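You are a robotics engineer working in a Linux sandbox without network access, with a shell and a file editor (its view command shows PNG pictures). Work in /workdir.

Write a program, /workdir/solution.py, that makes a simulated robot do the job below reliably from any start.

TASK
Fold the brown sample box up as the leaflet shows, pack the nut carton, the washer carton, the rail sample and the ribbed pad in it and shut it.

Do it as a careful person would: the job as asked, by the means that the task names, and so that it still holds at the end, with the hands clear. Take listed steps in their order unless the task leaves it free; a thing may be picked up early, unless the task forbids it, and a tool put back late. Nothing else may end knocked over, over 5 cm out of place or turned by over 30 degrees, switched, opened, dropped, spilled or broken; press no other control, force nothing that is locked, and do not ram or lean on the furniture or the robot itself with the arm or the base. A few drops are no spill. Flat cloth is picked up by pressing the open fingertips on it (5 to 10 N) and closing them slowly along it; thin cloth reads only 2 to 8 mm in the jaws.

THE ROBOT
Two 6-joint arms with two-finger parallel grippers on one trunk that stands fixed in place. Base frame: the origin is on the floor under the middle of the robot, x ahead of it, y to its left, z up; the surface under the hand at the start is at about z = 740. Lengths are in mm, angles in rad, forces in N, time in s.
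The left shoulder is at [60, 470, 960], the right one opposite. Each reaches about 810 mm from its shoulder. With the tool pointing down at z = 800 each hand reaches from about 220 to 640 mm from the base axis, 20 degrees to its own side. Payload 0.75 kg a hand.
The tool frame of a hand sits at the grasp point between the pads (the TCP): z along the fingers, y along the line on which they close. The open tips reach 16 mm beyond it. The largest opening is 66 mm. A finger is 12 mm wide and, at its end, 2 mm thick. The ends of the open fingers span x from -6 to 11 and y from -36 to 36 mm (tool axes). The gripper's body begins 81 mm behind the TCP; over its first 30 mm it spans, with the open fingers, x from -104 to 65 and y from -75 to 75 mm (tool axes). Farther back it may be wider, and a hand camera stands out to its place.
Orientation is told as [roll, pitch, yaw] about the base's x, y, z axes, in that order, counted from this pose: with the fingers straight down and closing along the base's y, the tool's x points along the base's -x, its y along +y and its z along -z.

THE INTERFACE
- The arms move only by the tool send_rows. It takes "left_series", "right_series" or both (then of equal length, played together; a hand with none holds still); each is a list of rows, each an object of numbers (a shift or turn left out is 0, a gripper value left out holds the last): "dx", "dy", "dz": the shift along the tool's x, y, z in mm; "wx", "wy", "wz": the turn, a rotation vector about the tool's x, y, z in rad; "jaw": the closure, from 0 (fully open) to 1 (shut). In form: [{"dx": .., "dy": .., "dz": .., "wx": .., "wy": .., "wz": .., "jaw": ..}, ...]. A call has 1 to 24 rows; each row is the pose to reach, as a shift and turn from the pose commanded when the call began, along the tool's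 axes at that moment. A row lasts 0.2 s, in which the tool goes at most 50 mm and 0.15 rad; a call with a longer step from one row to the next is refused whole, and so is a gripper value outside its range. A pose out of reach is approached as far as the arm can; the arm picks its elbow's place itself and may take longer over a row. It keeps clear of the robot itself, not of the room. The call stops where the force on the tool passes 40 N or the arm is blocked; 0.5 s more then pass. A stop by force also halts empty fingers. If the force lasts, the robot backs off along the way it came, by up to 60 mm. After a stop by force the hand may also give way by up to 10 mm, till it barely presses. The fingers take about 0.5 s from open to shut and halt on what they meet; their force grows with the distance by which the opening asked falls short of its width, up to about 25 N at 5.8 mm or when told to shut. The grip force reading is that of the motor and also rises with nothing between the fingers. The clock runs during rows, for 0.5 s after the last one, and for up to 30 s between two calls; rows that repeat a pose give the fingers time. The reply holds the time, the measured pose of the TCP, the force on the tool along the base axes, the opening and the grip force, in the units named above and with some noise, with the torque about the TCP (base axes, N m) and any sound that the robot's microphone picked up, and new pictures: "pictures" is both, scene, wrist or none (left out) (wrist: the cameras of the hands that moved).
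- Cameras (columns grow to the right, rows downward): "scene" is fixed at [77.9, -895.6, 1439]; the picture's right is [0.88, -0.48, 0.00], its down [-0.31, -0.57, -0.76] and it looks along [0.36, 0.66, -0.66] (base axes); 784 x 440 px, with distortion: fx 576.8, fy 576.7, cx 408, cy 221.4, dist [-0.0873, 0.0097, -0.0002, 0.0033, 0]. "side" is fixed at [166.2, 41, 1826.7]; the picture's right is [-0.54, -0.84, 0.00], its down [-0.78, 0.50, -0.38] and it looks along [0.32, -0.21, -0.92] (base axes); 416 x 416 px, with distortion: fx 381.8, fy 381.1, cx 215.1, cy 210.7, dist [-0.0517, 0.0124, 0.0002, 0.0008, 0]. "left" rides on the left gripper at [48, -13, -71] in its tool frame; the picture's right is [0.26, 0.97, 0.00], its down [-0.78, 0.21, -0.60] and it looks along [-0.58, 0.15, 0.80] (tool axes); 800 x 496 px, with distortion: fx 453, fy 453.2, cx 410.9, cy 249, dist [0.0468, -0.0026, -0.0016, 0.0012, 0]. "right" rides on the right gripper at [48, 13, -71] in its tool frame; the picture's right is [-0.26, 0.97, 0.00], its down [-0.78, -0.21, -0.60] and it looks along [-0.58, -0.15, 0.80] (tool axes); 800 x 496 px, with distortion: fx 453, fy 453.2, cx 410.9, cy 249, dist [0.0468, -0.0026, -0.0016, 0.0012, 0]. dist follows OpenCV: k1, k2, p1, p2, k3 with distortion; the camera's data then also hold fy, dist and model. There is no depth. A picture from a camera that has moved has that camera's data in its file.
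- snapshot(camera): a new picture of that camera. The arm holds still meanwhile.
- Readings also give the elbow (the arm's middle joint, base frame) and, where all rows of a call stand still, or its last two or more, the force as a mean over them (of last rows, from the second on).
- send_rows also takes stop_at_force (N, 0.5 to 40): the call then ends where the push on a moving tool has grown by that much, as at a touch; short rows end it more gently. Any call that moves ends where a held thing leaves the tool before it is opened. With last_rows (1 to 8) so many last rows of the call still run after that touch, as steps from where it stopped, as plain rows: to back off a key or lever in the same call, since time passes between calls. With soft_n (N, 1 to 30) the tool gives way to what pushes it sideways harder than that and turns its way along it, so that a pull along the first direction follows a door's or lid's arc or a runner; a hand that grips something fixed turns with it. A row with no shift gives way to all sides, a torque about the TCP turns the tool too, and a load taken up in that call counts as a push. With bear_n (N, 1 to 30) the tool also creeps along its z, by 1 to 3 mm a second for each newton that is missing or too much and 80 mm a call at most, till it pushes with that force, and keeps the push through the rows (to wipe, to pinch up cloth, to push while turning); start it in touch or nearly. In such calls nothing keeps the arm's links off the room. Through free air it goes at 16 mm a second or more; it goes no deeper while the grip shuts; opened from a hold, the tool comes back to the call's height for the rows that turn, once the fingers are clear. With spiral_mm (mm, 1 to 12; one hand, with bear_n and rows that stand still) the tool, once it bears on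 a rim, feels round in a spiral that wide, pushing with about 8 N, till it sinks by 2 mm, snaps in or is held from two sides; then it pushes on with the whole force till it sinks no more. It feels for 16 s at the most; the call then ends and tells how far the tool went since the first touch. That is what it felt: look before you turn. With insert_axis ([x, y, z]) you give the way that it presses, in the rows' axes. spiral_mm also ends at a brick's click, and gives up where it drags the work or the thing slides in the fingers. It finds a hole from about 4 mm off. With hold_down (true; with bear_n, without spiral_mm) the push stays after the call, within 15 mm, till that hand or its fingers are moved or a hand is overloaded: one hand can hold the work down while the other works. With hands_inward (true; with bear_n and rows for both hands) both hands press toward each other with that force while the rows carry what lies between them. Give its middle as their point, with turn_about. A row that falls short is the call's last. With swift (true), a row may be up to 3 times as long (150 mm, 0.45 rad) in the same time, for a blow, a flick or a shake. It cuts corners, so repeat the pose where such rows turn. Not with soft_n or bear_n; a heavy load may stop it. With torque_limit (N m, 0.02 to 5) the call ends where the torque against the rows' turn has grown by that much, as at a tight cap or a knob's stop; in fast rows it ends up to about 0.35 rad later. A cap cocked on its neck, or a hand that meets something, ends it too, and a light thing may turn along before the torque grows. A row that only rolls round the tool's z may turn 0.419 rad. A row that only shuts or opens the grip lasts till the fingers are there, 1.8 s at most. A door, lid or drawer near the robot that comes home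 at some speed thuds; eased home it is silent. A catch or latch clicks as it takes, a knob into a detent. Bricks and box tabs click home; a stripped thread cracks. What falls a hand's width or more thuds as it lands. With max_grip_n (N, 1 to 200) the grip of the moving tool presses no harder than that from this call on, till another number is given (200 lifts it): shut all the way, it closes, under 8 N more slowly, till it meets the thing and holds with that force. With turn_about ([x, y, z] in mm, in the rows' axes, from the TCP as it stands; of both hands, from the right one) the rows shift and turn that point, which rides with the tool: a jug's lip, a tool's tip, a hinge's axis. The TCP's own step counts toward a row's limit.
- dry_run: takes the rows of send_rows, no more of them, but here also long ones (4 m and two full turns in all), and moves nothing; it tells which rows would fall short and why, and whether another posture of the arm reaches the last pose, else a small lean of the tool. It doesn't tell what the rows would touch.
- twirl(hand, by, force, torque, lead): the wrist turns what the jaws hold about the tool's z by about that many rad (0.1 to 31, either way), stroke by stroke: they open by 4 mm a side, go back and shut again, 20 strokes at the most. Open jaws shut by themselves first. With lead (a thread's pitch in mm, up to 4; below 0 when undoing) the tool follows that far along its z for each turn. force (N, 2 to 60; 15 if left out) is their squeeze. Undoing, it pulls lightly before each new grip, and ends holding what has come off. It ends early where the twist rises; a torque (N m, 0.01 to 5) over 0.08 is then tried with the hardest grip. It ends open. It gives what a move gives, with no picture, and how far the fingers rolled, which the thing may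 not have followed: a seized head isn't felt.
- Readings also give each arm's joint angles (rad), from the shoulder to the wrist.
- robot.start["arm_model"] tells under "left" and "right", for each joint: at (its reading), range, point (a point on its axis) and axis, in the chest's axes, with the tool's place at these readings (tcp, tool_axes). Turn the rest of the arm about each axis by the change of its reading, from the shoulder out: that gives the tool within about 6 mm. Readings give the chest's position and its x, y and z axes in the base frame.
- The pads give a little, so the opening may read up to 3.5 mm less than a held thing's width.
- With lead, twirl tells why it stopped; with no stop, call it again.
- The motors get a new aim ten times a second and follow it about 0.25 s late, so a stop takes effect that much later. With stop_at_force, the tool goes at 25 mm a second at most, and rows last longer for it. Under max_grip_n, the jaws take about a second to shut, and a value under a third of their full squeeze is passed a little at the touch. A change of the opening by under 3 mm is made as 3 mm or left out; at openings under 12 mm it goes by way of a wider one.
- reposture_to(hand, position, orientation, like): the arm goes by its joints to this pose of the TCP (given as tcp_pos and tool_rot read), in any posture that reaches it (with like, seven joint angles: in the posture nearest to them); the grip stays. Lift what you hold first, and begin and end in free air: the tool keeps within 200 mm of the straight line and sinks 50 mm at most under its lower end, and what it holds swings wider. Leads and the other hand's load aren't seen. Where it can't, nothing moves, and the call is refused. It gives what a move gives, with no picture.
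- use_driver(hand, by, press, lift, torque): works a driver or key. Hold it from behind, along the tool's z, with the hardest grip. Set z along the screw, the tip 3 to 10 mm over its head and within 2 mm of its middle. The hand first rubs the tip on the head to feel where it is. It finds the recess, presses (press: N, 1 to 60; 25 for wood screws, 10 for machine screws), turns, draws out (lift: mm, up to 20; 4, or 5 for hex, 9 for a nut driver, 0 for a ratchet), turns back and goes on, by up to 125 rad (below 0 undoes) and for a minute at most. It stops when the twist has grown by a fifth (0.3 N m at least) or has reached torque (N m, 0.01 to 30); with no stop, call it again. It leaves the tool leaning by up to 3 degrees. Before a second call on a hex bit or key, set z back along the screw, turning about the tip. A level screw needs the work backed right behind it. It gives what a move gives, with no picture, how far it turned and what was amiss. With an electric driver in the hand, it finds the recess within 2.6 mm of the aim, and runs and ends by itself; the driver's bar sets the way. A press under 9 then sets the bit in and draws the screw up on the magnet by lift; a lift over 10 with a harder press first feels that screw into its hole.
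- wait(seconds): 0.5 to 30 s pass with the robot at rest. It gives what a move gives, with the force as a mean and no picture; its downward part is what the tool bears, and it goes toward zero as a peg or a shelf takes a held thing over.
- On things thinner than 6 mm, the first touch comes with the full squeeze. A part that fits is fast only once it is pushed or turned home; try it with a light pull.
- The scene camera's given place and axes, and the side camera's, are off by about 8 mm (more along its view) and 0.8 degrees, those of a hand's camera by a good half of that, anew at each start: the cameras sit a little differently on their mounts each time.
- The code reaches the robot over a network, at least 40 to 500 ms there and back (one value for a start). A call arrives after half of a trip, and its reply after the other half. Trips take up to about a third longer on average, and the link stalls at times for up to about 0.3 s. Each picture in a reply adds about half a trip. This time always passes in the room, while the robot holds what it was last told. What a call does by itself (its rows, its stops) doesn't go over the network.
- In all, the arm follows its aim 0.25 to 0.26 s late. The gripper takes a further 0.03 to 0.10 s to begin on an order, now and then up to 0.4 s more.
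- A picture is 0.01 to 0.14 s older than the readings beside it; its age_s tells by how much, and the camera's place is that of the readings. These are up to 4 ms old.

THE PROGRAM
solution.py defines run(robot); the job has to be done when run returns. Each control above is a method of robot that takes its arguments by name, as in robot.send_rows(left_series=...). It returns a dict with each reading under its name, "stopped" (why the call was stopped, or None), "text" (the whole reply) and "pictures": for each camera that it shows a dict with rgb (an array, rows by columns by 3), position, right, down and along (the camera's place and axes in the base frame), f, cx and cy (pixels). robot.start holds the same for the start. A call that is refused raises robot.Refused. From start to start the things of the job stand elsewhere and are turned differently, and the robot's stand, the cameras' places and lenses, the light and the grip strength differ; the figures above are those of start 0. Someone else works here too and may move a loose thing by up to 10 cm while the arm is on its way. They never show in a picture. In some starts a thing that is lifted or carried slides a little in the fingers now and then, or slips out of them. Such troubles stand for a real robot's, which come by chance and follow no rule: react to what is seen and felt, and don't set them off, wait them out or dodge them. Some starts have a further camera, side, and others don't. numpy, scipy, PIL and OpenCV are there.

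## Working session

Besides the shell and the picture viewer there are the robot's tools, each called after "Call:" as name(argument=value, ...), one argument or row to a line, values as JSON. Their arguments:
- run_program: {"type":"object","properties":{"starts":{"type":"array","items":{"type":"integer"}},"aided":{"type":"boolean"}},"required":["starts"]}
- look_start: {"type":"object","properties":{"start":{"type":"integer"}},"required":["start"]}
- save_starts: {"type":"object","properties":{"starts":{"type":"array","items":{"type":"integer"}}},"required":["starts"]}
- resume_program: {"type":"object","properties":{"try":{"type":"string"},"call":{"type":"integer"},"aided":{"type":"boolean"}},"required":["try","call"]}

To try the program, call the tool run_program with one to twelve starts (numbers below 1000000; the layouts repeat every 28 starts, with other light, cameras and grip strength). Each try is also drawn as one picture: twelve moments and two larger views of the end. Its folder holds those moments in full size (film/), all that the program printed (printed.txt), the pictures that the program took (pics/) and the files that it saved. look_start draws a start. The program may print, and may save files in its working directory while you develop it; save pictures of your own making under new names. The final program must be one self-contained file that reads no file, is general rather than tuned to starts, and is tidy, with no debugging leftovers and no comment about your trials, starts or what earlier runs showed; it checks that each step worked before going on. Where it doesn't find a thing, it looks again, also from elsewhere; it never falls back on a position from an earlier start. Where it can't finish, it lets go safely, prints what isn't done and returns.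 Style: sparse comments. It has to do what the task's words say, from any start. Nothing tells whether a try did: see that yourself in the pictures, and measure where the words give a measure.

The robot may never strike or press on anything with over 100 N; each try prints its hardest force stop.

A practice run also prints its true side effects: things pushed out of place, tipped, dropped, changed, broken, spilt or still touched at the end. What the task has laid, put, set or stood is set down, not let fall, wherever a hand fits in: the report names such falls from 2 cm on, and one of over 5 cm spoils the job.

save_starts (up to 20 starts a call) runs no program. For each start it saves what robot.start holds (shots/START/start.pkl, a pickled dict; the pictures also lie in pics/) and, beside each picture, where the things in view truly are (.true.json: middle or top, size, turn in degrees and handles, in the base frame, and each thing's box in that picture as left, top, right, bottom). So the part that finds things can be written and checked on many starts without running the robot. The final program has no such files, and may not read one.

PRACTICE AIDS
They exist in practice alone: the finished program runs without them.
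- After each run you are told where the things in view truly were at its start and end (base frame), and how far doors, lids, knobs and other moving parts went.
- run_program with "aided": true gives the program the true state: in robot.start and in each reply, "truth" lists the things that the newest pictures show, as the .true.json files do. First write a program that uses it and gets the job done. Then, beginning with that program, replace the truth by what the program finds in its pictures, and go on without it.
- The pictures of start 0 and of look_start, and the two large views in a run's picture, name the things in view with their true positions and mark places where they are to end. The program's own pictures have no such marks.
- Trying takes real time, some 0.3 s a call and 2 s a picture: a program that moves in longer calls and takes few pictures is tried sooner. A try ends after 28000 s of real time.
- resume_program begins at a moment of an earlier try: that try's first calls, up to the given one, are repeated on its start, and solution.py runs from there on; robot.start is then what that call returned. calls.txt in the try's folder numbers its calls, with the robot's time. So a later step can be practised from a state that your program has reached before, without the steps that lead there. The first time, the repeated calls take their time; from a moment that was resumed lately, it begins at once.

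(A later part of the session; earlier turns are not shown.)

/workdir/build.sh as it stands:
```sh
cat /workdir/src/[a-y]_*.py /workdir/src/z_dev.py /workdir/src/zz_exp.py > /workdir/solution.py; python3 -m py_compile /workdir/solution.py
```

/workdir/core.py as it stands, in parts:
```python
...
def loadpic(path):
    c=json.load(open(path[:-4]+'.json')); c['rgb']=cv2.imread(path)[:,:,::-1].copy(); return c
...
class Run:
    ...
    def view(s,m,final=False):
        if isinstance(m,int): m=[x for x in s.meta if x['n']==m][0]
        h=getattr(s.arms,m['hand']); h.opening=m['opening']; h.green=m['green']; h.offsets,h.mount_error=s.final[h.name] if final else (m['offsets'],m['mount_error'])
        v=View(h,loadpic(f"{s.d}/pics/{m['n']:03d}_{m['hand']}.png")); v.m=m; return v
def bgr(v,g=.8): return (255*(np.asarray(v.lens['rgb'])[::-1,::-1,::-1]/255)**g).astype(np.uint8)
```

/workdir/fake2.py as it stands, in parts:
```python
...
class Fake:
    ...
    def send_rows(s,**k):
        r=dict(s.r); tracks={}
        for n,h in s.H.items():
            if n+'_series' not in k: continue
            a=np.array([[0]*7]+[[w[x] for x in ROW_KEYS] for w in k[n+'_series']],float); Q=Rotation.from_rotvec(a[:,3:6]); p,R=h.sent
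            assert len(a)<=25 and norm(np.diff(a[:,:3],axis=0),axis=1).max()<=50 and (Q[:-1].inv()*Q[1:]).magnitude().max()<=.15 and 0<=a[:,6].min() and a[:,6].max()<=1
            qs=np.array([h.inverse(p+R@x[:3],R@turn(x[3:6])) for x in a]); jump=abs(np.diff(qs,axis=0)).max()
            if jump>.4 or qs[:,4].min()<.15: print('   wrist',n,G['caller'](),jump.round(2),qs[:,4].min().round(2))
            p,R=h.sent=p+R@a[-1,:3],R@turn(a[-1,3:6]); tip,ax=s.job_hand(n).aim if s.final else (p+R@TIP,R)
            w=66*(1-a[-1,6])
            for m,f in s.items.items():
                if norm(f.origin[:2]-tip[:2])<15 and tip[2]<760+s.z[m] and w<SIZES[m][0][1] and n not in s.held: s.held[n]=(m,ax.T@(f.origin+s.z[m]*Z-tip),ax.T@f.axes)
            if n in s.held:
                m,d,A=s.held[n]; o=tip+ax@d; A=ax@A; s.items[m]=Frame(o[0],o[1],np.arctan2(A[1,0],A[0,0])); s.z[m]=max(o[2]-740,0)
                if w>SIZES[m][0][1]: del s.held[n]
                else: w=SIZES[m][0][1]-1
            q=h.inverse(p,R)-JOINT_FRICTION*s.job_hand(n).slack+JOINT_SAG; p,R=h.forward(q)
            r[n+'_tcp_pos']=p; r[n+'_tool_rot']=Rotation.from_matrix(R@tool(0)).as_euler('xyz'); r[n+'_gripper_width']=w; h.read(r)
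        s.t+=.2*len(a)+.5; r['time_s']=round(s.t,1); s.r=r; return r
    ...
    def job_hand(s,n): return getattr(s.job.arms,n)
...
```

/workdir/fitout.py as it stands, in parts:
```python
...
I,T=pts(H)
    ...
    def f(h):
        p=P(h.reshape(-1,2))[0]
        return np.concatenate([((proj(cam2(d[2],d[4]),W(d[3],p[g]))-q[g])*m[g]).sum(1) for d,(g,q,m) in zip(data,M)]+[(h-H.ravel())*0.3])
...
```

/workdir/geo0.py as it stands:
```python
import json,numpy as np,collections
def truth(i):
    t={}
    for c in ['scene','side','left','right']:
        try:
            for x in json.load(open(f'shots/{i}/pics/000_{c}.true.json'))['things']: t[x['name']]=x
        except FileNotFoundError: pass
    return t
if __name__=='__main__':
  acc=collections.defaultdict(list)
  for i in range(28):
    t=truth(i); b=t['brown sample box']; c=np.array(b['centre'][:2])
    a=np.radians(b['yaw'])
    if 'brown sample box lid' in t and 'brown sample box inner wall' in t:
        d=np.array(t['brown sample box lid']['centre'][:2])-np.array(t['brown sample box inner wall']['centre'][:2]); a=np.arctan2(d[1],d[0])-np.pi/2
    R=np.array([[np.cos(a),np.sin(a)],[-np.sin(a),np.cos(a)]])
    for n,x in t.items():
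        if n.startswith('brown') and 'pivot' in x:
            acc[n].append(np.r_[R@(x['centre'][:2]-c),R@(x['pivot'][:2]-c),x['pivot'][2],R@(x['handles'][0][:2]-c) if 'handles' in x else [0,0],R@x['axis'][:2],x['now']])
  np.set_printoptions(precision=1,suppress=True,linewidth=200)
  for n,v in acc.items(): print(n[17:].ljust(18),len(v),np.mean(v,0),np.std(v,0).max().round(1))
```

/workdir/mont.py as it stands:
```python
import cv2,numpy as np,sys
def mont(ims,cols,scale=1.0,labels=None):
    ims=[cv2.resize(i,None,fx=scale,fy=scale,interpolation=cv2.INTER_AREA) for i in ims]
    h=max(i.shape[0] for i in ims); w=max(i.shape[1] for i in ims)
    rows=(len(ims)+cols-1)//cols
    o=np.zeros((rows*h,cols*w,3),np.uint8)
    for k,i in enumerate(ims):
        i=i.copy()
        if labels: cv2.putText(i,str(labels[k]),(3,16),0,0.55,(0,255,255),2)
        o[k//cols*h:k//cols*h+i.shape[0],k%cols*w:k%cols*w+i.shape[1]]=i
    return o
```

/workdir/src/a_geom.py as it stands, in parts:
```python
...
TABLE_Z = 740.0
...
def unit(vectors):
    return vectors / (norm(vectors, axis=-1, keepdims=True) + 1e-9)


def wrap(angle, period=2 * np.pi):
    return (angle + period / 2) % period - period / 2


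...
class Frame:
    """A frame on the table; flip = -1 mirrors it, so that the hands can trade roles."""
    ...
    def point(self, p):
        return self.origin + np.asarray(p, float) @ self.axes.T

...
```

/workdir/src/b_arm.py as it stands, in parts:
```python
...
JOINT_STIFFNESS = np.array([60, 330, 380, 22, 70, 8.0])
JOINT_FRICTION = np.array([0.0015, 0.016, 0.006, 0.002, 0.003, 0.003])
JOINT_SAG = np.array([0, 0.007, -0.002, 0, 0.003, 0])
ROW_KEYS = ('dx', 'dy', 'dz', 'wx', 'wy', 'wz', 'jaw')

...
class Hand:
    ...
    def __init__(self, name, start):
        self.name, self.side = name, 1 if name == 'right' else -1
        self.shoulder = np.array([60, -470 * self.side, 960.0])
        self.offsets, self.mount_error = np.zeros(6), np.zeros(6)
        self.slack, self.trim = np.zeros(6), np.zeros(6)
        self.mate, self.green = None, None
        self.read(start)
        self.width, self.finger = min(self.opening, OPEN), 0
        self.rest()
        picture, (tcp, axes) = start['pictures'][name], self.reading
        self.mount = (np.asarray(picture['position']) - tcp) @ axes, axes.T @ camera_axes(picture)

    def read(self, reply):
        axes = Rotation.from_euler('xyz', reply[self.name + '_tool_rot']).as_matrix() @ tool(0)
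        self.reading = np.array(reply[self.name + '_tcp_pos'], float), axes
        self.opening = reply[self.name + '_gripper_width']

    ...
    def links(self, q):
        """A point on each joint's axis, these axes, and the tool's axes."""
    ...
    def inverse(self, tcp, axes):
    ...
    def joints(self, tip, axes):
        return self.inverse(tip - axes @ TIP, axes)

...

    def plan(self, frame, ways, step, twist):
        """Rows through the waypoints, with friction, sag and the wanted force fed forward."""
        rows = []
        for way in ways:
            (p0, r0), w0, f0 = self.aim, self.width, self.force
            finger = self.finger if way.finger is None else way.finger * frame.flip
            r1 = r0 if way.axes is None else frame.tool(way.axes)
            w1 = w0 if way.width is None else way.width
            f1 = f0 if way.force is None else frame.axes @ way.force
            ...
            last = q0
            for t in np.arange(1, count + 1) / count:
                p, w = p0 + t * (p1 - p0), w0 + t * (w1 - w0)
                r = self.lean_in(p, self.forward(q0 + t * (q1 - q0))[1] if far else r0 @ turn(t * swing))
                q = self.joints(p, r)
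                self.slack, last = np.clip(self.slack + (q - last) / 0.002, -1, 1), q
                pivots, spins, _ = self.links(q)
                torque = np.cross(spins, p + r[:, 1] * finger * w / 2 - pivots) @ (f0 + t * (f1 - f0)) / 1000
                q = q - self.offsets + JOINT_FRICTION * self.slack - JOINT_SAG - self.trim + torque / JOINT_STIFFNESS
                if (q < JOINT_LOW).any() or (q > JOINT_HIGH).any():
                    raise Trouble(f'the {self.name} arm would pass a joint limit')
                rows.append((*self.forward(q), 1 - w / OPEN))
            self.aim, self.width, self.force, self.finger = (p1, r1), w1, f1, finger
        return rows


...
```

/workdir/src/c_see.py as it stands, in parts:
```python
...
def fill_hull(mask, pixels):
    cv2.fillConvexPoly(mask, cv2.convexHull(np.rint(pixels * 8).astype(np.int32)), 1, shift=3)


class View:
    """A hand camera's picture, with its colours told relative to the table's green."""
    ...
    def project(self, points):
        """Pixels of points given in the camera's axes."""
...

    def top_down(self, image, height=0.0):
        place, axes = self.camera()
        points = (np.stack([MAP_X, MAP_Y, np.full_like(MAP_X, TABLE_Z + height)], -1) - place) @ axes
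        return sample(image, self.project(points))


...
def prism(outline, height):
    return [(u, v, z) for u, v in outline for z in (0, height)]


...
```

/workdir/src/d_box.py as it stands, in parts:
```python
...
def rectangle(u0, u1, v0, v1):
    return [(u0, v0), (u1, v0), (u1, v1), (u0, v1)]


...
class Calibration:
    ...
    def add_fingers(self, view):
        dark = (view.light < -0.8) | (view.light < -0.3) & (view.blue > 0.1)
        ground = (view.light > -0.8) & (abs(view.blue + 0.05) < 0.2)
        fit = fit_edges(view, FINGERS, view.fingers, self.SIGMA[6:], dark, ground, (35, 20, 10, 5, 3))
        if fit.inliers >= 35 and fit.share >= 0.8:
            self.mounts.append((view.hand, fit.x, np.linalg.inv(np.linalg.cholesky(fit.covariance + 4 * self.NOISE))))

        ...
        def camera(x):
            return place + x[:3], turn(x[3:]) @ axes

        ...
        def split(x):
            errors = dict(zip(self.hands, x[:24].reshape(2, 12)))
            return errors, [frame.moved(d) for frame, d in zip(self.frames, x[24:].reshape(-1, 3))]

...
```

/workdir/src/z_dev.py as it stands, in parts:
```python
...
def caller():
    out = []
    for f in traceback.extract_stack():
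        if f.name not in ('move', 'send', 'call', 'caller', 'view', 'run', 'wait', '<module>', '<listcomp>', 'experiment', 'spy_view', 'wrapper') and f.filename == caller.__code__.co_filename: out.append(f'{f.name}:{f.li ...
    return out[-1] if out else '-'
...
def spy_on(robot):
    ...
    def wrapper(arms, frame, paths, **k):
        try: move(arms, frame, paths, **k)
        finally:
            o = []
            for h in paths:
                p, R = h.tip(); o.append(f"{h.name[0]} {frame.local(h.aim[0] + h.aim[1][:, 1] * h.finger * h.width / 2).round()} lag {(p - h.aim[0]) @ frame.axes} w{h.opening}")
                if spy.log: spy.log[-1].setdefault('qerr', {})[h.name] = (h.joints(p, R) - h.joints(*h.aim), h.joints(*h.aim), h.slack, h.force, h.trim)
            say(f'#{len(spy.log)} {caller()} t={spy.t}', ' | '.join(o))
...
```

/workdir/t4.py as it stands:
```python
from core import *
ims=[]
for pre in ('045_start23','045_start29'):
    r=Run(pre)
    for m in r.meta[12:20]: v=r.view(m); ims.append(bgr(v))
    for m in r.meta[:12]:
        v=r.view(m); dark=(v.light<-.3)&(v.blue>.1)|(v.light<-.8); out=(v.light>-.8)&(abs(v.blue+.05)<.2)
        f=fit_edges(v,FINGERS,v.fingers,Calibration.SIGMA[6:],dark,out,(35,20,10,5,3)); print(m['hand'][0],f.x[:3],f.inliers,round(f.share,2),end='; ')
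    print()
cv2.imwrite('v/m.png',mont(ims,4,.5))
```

```bash
cd /workdir && python3 - <<'E'
s=open('core.py').read()
s=s.replace("""v=View(h,loadpic(f"{s.d}/pics/{m['n']:03d}_{m['hand']}.png"))""","""v=View(h,loadpic([f for f in sorted(glob.glob(s.d+'/pics/*.png'),key=lambda f:int(os.path.basename(f).split('_')[0])) if '/000_' not in f][[x['n'] for x in s.meta].index(m['n'])]))""")
open('core.py','w').write(s)
E
python3 t4.py; cat > t3.py <<'E'
from core import *
np.set_printoptions(precision=4)
X=[]
for pre in sys.argv[1:]:
    r=Run(pre)
    for h in r.arms.hands:
        for l in r.log:
            if h.name in l.get('qerr',{}) and not l['qerr'][h.name][3].any():
                e,q,s,_,_=l['qerr'][h.name]; piv,sp,R=h.links(q); d=(piv[3]-piv[0]); de=piv[3]-piv[2]
                X.append([*(e-JOINT_FRICTION*s+JOINT_SAG),*s,norm(d[:2])/500,norm(de[:2])/300,*(np.cross(R[:,2],-Z)@sp[3:5].T)])
X=np.array(X); raw=X[:,:6]; S=X[:,6:12]; r=X[:,12]; one=r*0+1
for j,A in ((0,[S[:,0]]),(1,[S[:,1],S[:,1]*r,one,r]),(1,[S[:,1]*r,one,r]),(1,[S[:,1]*r,r]),(2,[S[:,2],one,X[:,13]]),(2,[S[:,2],one]),(3,[S[:,3],X[:,14]]),(4,[S[:,4],X[:,15],one]),(5,[S[:,5]])):
    A=np.array(A).T; c=np.linalg.lstsq(A,raw[:,j],rcond=1e-6)[0]; print(j,c,(raw[:,j]-A@c).std().round(4))
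E
python3 t3.py 045_start23 045_start29
```

```text
l [0.53 0.   2.42] 26 0.87; r [-0.05  3.55  0.3 ] 26 0.9; l [ 0.97 -1.03  0.41] 16 0.8; r [ 0.01  3.53 -0.  ] 25 0.96; l [ 0.11 -0.29  3.2 ] 27 0.9; r [-0.59  3.81  1.67] 33 0.92; l [ 0.48 -0.93  1.61] 25 0.93; r [-0.36  3.62  1.07] 31 0.97; l [ 0.65 -0.96  1.84] 11 0.79; r [-0.49  3.68  1.1 ] 21 0.95; l [ 1.04 -1.35  1.35] 15 0.54; r [-0.76  3.49  1.54] 14 1.0; 
l [ 1.57 -3.34  0.22] 24 0.73; r [-0.69 -2.9  -0.29] 26 0.9; l [ 1.48 -3.13  0.79] 21 0.81; r [ 1.06 -3.6  -3.42] 25 1.0; l [ 1.2  -3.51  1.37] 24 0.75; r [ 0.69 -3.18 -1.97] 36 0.92; l [ 0.18 -3.94  3.92] 26 0.87; r [ 0.57 -3.22 -1.92] 37 1.0; l [ 0.07 -3.78  4.19] 9 0.82; r [ 0.28 -3.72 -1.14] 16 0.94; l [-1.99 -2.76  0.44] 12 0.34; r [ 0.43 -3.55 -1.43] 15 1.0; 
0 [-0.0008] 0.0035
1 [ 0.0029 -0.0183 -0.0166  0.0256] 0.0039
1 [-0.0149 -0.0164  0.0251] 0.0039
1 [-0.0138  0.0062] 0.0044
2 [-0.005  -0.0068  0.0087] 0.0057
2 [-0.0051  0.0009] 0.0058
3 [-0.0025 -0.0056] 0.01
4 [-0.0036  0.0029 -0.0006] 0.0048
5 [-0.0045] 0.0072
```

View /workdir/v/m.png

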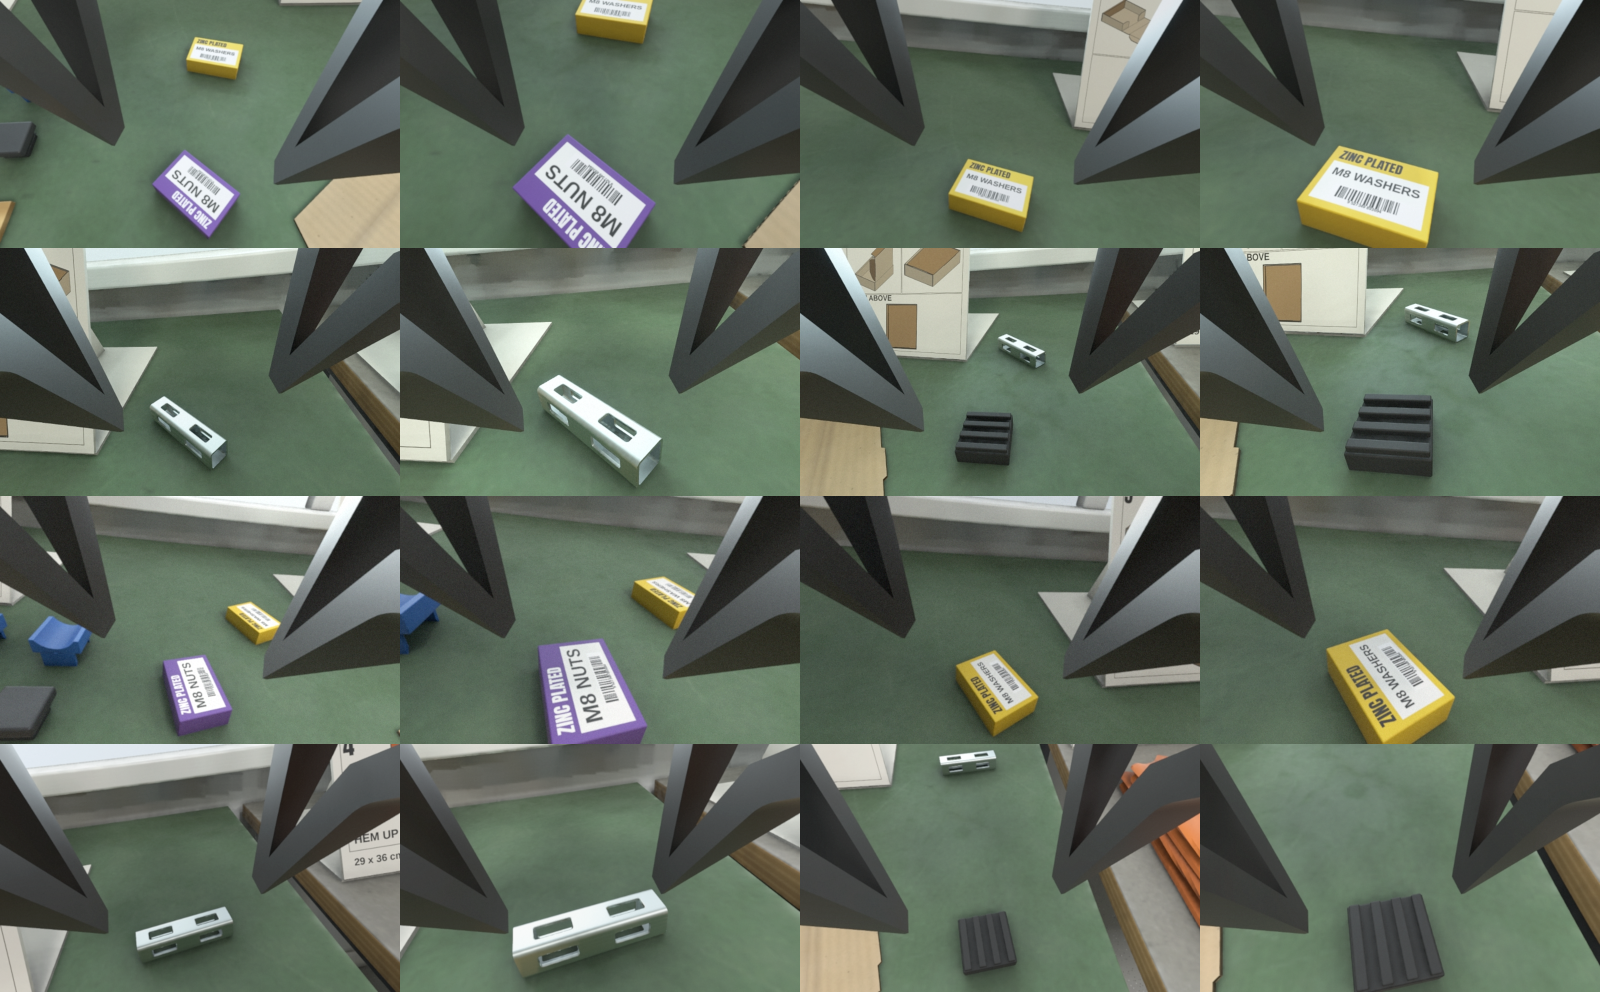

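```bash
cd /workdir && python3 - <<'E'
from geo0 import truth
print([ (n,truth(4)[n].get('size')) for n in ('post cap','trestle foot','trestle post','leaflet') if n in truth(4)], truth(5).get('leaflet'))
p='src/b_arm.py'; s=open(p).read()
s=s.replace("""                q = q - self.offsets + JOINT_FRICTION * self.slack - JOINT_SAG - self.trim + torque / JOINT_STIFFNESS
""","""                q = q - self.offsets - self.lag(pivots[3]) + torque / JOINT_STIFFNESS
""")
s=s.replace("""    def plan(self""","""    def lag(self, wrist):
        \"\"\"How far the joints rest from their command; the shoulder's share grows with the reach.\"\"\"
        load = norm((wrist - self.shoulder)[:2]) / 500
        friction = np.array([0.0015, 0.016 * load, 0.006, 0.002, 0.003, 0.003])
        return [0, 0.025 * load - 0.017, -0.001, 0, 0.002, 0] - friction * self.slack

    def plan(self""")
s=s.replace("JOINT_FRICTION = np.array([0.0015, 0.016, 0.006, 0.002, 0.003, 0.003])\nJOINT_SAG = np.array([0, 0.007, -0.002, 0, 0.003, 0])\n","")
s=s.replace("self.slack, self.trim = np.zeros(6), np.zeros(6)","self.slack = np.zeros(6)")
open(p,'w').write(s)
p='src/z_dev.py'; s=open(p).read(); s=s.replace("h.force, h.trim)","h.force, h.lag(h.links(h.joints(*h.aim))[0][3]))").replace("out.append(f'{f.name}:{f.lineno}')","out.append(f'{f.name}:{f.lineno}')").replace("'experiment', ",""); open(p,'w').write(s)
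p='fake2.py'; s=open(p).read(); s=s.replace("q=h.inverse(p,R)-JOINT_FRICTION*s.job_hand(n).slack+JOINT_SAG;","q=h.inverse(p,R)+s.job_hand(n).lag(p-200*R[:,2]);"); open(p,'w').write(s)
p='src/d_box.py'; s=open(p).read(); s=s.replace("fit.inliers >= 35 and fit.share >= 0.8","fit.inliers >= 22 and fit.share >= 0.85"); open(p,'w').write(s)
p='src/c_see.py'; s=open(p).read()
s=s.replace("""    def top_down(""","""    def on_table(self, pixel, height):
        \"\"\"Where the ray through a pixel comes down to that height, or None.\"\"\"
        place, axes = self.camera()
        ray = axes @ [(pixel[0] - self.lens['cx']) / self.lens['f'], (pixel[1] - self.lens['cy']) / self.lens['fy'], 1]
        return place + ray * (TABLE_Z + height - place[2]) / ray[2] if unit(ray)[2] < -0.3 else None

    def top_down(""")
open(p,'w').write(s)
E
cat > src/e_items.py <<'E'
# ---------------------------------------------------------------- the samples

def purple(view):
    return (view.blue > 0.42) & (view.red > 0.15) & (view.light > -1.2)


def yellow(view):
    return (view.blue < -0.55) & (abs(view.red - 0.35) < 0.3) & (view.light > -0.8)


def pale(view):
    return (abs(view.red - 0.2) < 0.2) & (abs(view.blue - 0.24) < 0.17) & (view.light > -0.15) & ~view.table


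def black(view):
    return (view.light < -0.9) | (view.light < -0.3) & (view.red > 0.1) & (abs(view.blue - 0.3) < 0.17)


Item = namedtuple('Item', 'name size colour label')
ITEMS = (Item('nut carton', (62, 42, 19), purple, True), Item('washer carton', (62, 42, 19), yellow, True),
         Item('rail sample', (80, 20, 20), pale, False), Item('ribbed pad', (45, 45, 18), black, False))
Sighting = namedtuple('Sighting', 'frame size score')


def outline(size, margin=0):
    return rectangle(-size[0] / 2 - margin, size[0] / 2 + margin, -size[1] / 2 - margin, size[1] / 2 + margin)


def climb(score, start, steps):
    """Coordinate search for the maximum of score."""
    x, best = np.array(start, float), score(start)
    for scale in (1, 0.5, 0.25, 0.1, 0.05):
        moves = np.vstack([np.diag(steps), -np.diag(steps)]) * scale
        for _ in range(12):
            scores = [score(x + move) for move in moves]
            if max(scores) <= best:
                break
            x, best = x + moves[np.argmax(scores)], max(scores)
    return x


def fit_block(view, own, size, centre):
    """Lay a block of that size over the pixels that have its colours."""
    place, axes = view.camera()
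    corners, rim = np.array(prism(outline(size), size[2])), np.array(prism(outline(size, 5), size[2]))
    distance = max((centre - place) @ axes[:, 2], 60)
    radius = int(norm(size) * view.lens['f'] / distance) + 10
    corner = view.project((centre - place) @ axes).astype(int) - radius
    own, clear, ground = (cv2.warpAffine(image.astype(np.float32), np.c_[np.eye(2), -corner], (2 * radius,) * 2)
                          for image in (own, view.clear, (view.table | view.card) & ~own))

    def drawn(pose, points):
        mask = np.zeros(own.shape, np.float32)
        fill_hull(mask, view.project((Frame(*pose).point(points) - place) @ axes) - corner)
        return mask

    def score(pose):
        return np.vdot(drawn(pose, corners[1::2]), own - ground) + np.vdot(drawn(pose, corners), own - 0.15 * ground)

    pose = climb(score, max(([*centre[:2], yaw] for yaw in np.arange(12) * np.pi / 12), key=score), [10, 10, 0.25])
    top, ring = drawn(pose, corners[1::2]), drawn(pose, rim) - drawn(pose, corners)
    shown = np.vdot(top, clear) / max(top.sum(), 1)
    filled = np.vdot(top, own) / max(np.vdot(top, clear), 1)
    apart = np.vdot(ring, ground) / max(np.vdot(ring, clear), 1)
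    return Sighting(Frame(*pose), size, filled + apart + shown if min(shown, filled, apart + 0.1) > 0.7 else 0)


def sight_item(view, item, near=None, radius=0):
    """The best match for the item in a picture, within the radius of a place if one is given."""
    seed = (item.colour(view) & view.clear).astype(np.uint8)
    seed = cv2.morphologyEx(cv2.morphologyEx(seed, cv2.MORPH_OPEN, np.ones((2, 2))), cv2.MORPH_CLOSE, np.ones((7, 7)))
    own = seed | (pale(view) & view.clear) if item.label else seed
    own = cv2.morphologyEx(own, cv2.MORPH_CLOSE, np.ones((9, 9))) > 0
    _, _, stats, centres = cv2.connectedComponentsWithStats(seed)
    sightings = []
    for area, pixel in zip(stats[1:, cv2.CC_STAT_AREA], centres[1:]):
        centre = view.on_table(pixel, 14)
        if centre is None or not (170 < centre[0] < 840 and abs(centre[1]) < 660):
            continue
        area = area * (norm(centre - view.camera()[0]) / view.lens['f']) ** 2 / np.prod(item.size[:2])
        if 0.12 < area < 4 and (near is None or norm((centre - near)[:2]) < radius):
            sightings.append(fit_block(view, own, item.size, centre))
    return max((sighting for sighting in sightings if sighting.score), key=lambda s: s.score, default=None)


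E
cat > t5.py <<'E'
from core import *
for pre in sys.argv[1:]:
    r=Run(pre); res={i.name:[] for i in ITEMS}; t=time.time()
    for m in r.meta[:20]:
        v=r.view(m,True)
        for it in ITEMS:
            s=sight_item(v,it); T=r.meta[-1]['things'][it.name] if it.name not in m['things'] else m['things'][it.name]
            if s: d=s.frame.pose[:2]-T['centre'][:2]; res[it.name].append(f"{m['n']}:({d[0]:.0f},{d[1]:.0f},{wrap(np.degrees(s.frame.pose[2])-T['yaw'],90 if it.size[0]==45 else 180):.0f}) {s.score:.2f}")
    print(pre,round(time.time()-t,1))
    for k,x in res.items(): print('  ',k[:4],' '.join(x))
E
python3 t5.py 045_start23 045_start29
```

```text
[] None
045_start23 1.9
   nut  2:(-8,1,3) 2.76 8:(-5,1,2) 2.80 11:(-11,-3,3) 2.68 15:(-5,-1,4) 2.75 17:(-5,1,1) 2.79 20:(-4,2,2) 2.92 22:(-5,2,2) 2.86
   wash 2:(-12,0,-0) 2.60 5:(-8,4,1) 2.54 8:(-18,4,6) 2.74 20:(-18,8,1) 2.80 22:(-19,9,4) 2.81 25:(-15,8,1) 2.81 27:(-13,7,4) 2.73
   rail 2:(-488,703,52) 2.64 6:(-1,3,1) 2.81 9:(2,6,1) 2.95 12:(3,7,1) 2.95 18:(-476,226,36) 2.40 30:(-0,4,0) 2.91 32:(-1,4,2) 2.88 35:(2,7,2) 2.94 37:(-3,4,2) 2.90
   ribb 3:(1,5,0) 2.92 6:(-1,0,1) 2.96 9:(-2,5,13) 2.74 12:(-0,6,0) 2.96 14:(1,11,9) 2.91 18:(1,-0,1) 2.95 35:(-2,1,1) 2.96 37:(-5,2,-2) 2.86
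045_start29 2.1
   nut  2:(-8,-4,0) 2.71 5:(-4,-2,1) 2.82 8:(-3,-2,-1) 2.77 11:(-3,-6,4) 2.69 15:(-5,-2,6) 2.65 20:(-5,-3,0) 2.94 22:(-4,-2,-1) 2.93
   wash 8:(-13,0,-1) 2.78 11:(-13,-4,2) 2.58 14:(-19,-7,-76) 2.68 15:(-8,-10,2) 2.71 18:(-10,-7,-3) 2.58 20:(-12,2,-2) 2.82 22:(-15,7,-21) 2.60 25:(-6,-2,0) 2.87 27:(-7,-2,0) 2.84
   rail 6:(-7,-1,-2) 2.94 9:(-8,-1,-0) 2.96 14:(-8,-2,1) 2.87 20:(77,520,1) 2.54 25:(-60,483,-6) 2.60 27:(49,529,76) 2.45 30:(-7,-3,-0) 2.95 32:(-7,-3,-0) 2.84 35:(-8,-3,-0) 2.97
   ribb 3:(-8,2,0) 2.94 6:(-8,1,1) 2.95 9:(-11,1,-1) 2.97 14:(-8,10,-5) 2.81 15:(65,857,-34) 2.63 35:(-9,-1,0) 2.94 37:(-8,-1,1) 2.91
```

```bash
cd /workdir && cat > t6.py <<'E'
from core import *
import core
ims=[]
for a in sys.argv[1:]:
    pre,n,k=a.split(':'); r=Run(pre); v=r.view(int(n),True); it=ITEMS[int(k)]; s=sight_item(v,it); im=np.asarray(v.lens['rgb'])[...,::-1].copy(); o=im.copy()
    o[v.table]=(0,140,0); o[v.card]=(0,120,220); o[pale(v)]=(255,255,255); o[it.colour(v)]=(255,0,255)
    c,ax=v.camera(); f=s.frame if s else Frame(*v.m['things'][it.name]['centre'][:2],np.radians(v.m['things'][it.name]['yaw'])); q=v.project((f.point(prism(outline(it.size),it.size[2]))-c)@ax)
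    for x in (im,o): cv2.polylines(x,[q[1::2].round().astype(np.int32)],True,(0,0,255) if s else (255,0,0))
    m=q.mean(0).astype(int); R=int(np.ptp(q,axis=0).max()*.8)+5
    ims+=[cv2.resize(cv2.getRectSubPix(x,(2*R,2*R),tuple(map(float,m))),(220,220))[::-1,::-1] for x in (im,o)]
    x,y=q[1::2].mean(0).astype(int); sl=np.s_[max(y-8,0):y+8,max(x-8,0):x+8]; print(a,s and round(s.score,2),[np.median(z[sl]).round(2) for z in (v.red,v.blue,v.light)])
cv2.imwrite('v/m.png',mont(ims,8))
E
python3 t6.py 045_start23:{2,8,20,25,27}:1 045_start23:20:0 045_start23:{2,18,30}:2 045_start29:{20,27,32}:2 045_start29:{15,14}:3 045_start23:{9,37}:3
```

```text
045_start23:2:1 2.6 [np.float32(0.22), np.float32(0.27), np.float32(0.68)]
045_start23:8:1 2.74 [np.float32(0.23), np.float32(0.24), np.float32(0.65)]
045_start23:20:1 2.8 [np.float32(0.22), np.float32(0.23), np.float32(0.7)]
045_start23:25:1 2.81 [np.float32(0.2), np.float32(0.27), np.float32(0.75)]
045_start23:27:1 2.73 [np.float32(0.18), np.float32(0.26), np.float32(0.52)]
045_start23:20:0 2.92 [np.float32(0.21), np.float32(0.26), np.float32(0.55)]
045_start23:2:2 2.64 [np.float32(0.25), np.float32(0.19), np.float32(0.03)]
045_start23:18:2 2.4 [np.float32(0.24), np.float32(0.21), np.float32(0.08)]
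045_start23:30:2 2.91 [np.float32(0.19), np.float32(0.27), np.float32(1.04)]
045_start29:20:2 2.54 [np.float32(0.2), np.float32(0.17), np.float32(0.69)]
045_start29:27:2 2.45 [np.float32(0.2), np.float32(0.17), np.float32(0.78)]
045_start29:32:2 2.84 [np.float32(0.19), np.float32(0.23), np.float32(0.91)]
045_start29:15:3 2.63 [np.float32(0.17), np.float32(0.25), np.float32(-0.51)]
045_start29:14:3 2.81 [np.float32(0.17), np.float32(0.22), np.float32(-0.92)]
045_start23:9:3 2.74 [np.float32(0.17), np.float32(0.26), np.float32(-1.12)]
045_start23:37:3 2.86 [np.float32(0.17), np.float32(0.2), np.float32(-1.31)]
```

View /workdir/v/m.png

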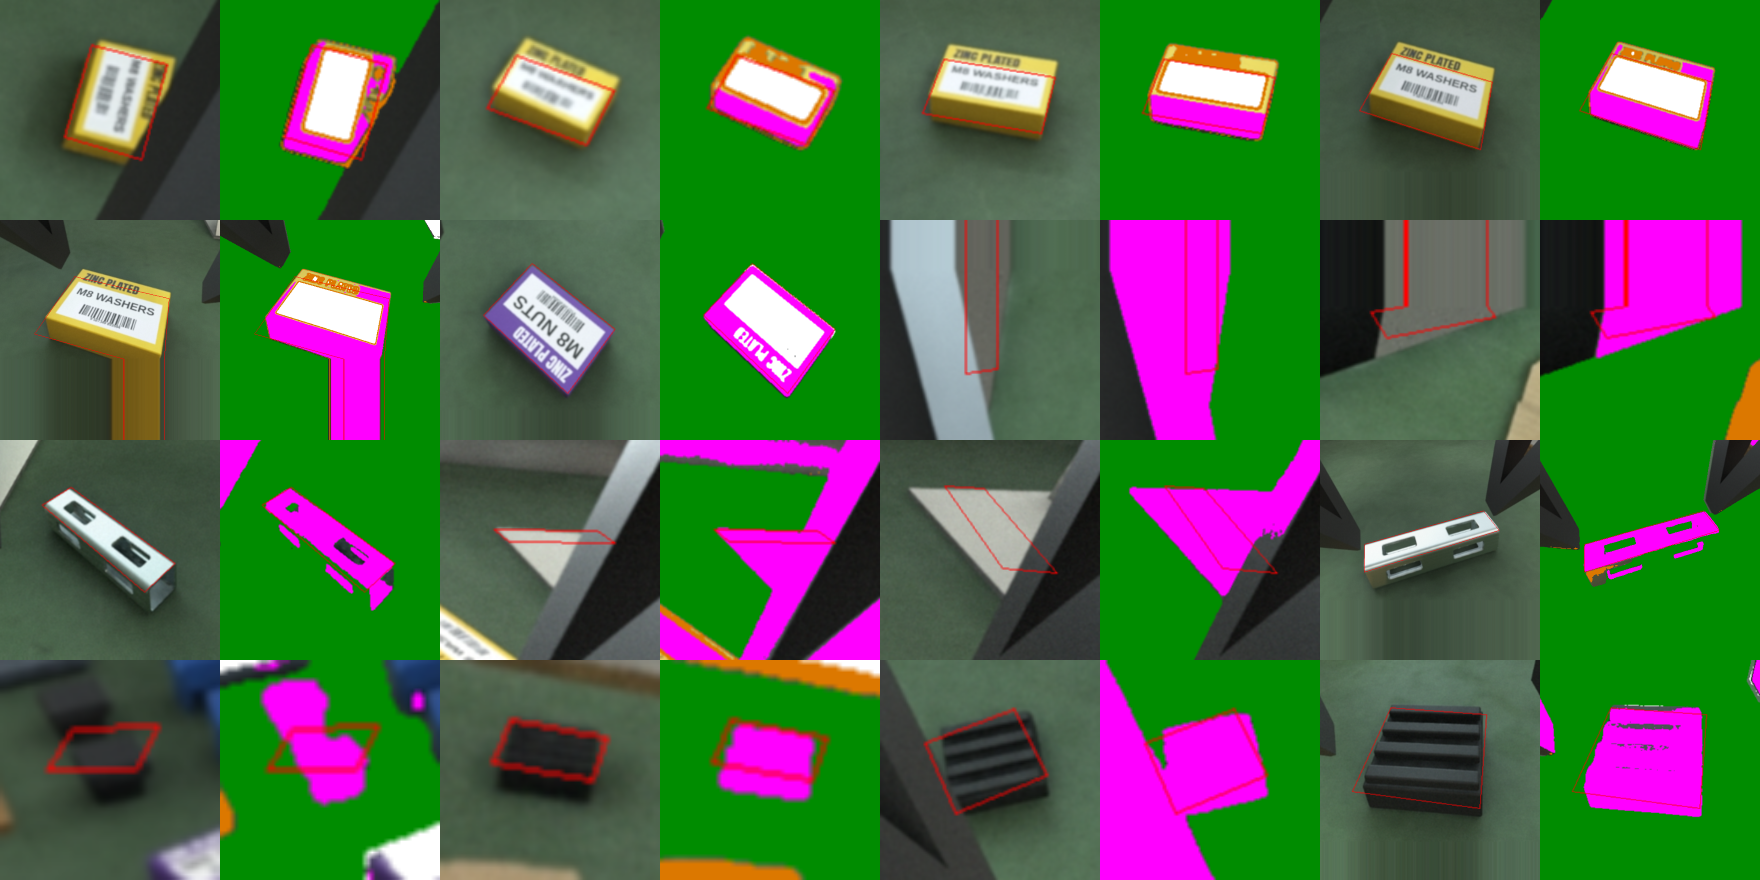

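```bash
cd /workdir && python3 - <<'E'
from geo0 import truth
seen={}
for i in range(48):
    for n,t in truth(i).items():
        if n in ('post cap','trestle foot','trestle post','leaflet'): seen.setdefault(n,[]).append((i,t.get('size'),t['centre'],t.get('yaw')))
for n,v in seen.items(): print(n,len(v),v[:2])
p='src/e_items.py'; s=open(p).read()
s=s.replace("return (view.blue < -0.55) & (abs(view.red - 0.35) < 0.3) & (view.light > -0.8)","return (view.blue + 0.8 * abs(view.red - 0.35) < -0.3) & (view.light > -0.8)")
s=s.replace("""    own, clear, ground = (cv2.warpAffine(image.astype(np.float32), np.c_[np.eye(2), -corner], (2 * radius,) * 2)
                          for image in (own, view.clear, (view.table | view.card) & ~own))
""","""    own, clear, ground = (cv2.warpAffine(image.astype(np.float32), np.c_[np.eye(2), -corner], (2 * radius,) * 2)
                          for image in (own, view.clear, view.table | view.card))
    gap = int(4 * view.lens['f'] / distance) * 2 + 1
    own = cv2.morphologyEx(own, cv2.MORPH_CLOSE, cv2.getStructuringElement(cv2.MORPH_ELLIPSE, (gap, gap)))
    ground *= 1 - own
""")
s=s.replace("return np.vdot(drawn(pose, corners[1::2]), own - ground) + np.vdot(drawn(pose, corners), own - 0.15 * ground)","return np.vdot(0.5 * drawn(pose, corners[1::2]) + drawn(pose, corners), own - ground)")
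s=s.replace("""    shown = np.vdot(top, clear) / max(top.sum(), 1)
""","""    shown = np.vdot(top + ring, clear) / max((top + ring).sum(), 1)
""")
s=s.replace("""    own = seed | (pale(view) & view.clear) if item.label else seed
    own = cv2.morphologyEx(own, cv2.MORPH_CLOSE, np.ones((9, 9))) > 0
""","""    own = (item.colour(view) | (pale(view) & item.label)) & view.clear
""")
open(p,'w').write(s)
p='src/c_see.py'; s=open(p).read(); s=s.replace("unit(ray)[2] < -0.3","unit(ray)[2] < -0.45"); open(p,'w').write(s)
E
python3 t5.py 045_start23 045_start29
```

```text
trestle foot 1 [(20, [300.0, 90.0, 54.0], [450.0, 750.0, 767.0], -90.0)]
trestle post 1 [(20, [30.0, 30.0, 170.0], [490.0, 970.0, 825.0], -90.0)]
leaflet 2 [(20, [420.0, 193.0, 265.0], [719.0, 750.0, 873.0], -90.0), (21, [420.0, 193.0, 265.0], [717.0, -237.0, 873.0], -103.0)]
post cap 1 [(20, [34.0, 34.0, 21.0], [470.0, 525.0, 750.0], -90.0)]
045_start23 2.2
   nut  2:(-7,1,3) 2.80 8:(-5,0,2) 2.81 11:(-8,1,2) 2.62 15:(-5,0,2) 2.76 17:(-6,1,1) 2.73 20:(-5,1,2) 2.92 22:(-5,2,2) 2.79
   wash 2:(-8,4,-1) 2.67 5:(-6,3,1) 2.81 8:(-8,3,3) 2.76 15:(-7,-2,2) 2.61 20:(-7,5,3) 2.85 22:(-7,6,2) 2.70 25:(-5,5,1) 2.95 27:(-6,5,1) 2.85
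   rail 6:(1,5,1) 2.71 9:(2,5,-1) 2.94 12:(2,6,0) 2.95 30:(1,4,-1) 2.94 32:(-0,4,-1) 2.93 35:(1,5,-2) 2.91
   ribb 3:(3,6,-1) 2.84 6:(-1,-0,2) 2.94 9:(-2,4,2) 2.77 12:(-1,5,0) 2.96 14:(-1,12,9) 2.90 18:(1,0,-1) 2.96 35:(-1,1,4) 2.94 37:(1,3,2) 2.88
045_start29 2.4
   nut  2:(-4,-4,-1) 2.60 5:(-3,-2,-1) 2.81 8:(-3,-3,-1) 2.78 11:(-4,-4,-1) 2.57 15:(-3,-2,-1) 2.76 20:(-3,-3,-1) 2.98 22:(-4,-2,-1) 2.82
   wash 8:(-8,-4,-1) 2.86 11:(-8,-6,-1) 2.84 15:(-5,-4,-1) 2.73 18:(-7,-6,-4) 2.62 20:(-9,-2,-2) 2.72 25:(-5,-2,0) 2.95 27:(-5,-2,-1) 2.87
   rail 6:(-8,-3,-0) 2.98 9:(-9,-2,-0) 2.97 30:(-8,-3,-1) 2.97 32:(-8,-4,-0) 2.96 35:(-9,-3,-0) 2.98
   ribb 3:(-9,3,-0) 2.94 6:(-9,1,1) 2.95 9:(-11,1,2) 2.97 35:(-9,-2,1) 2.94 37:(-8,-1,3) 2.83
```

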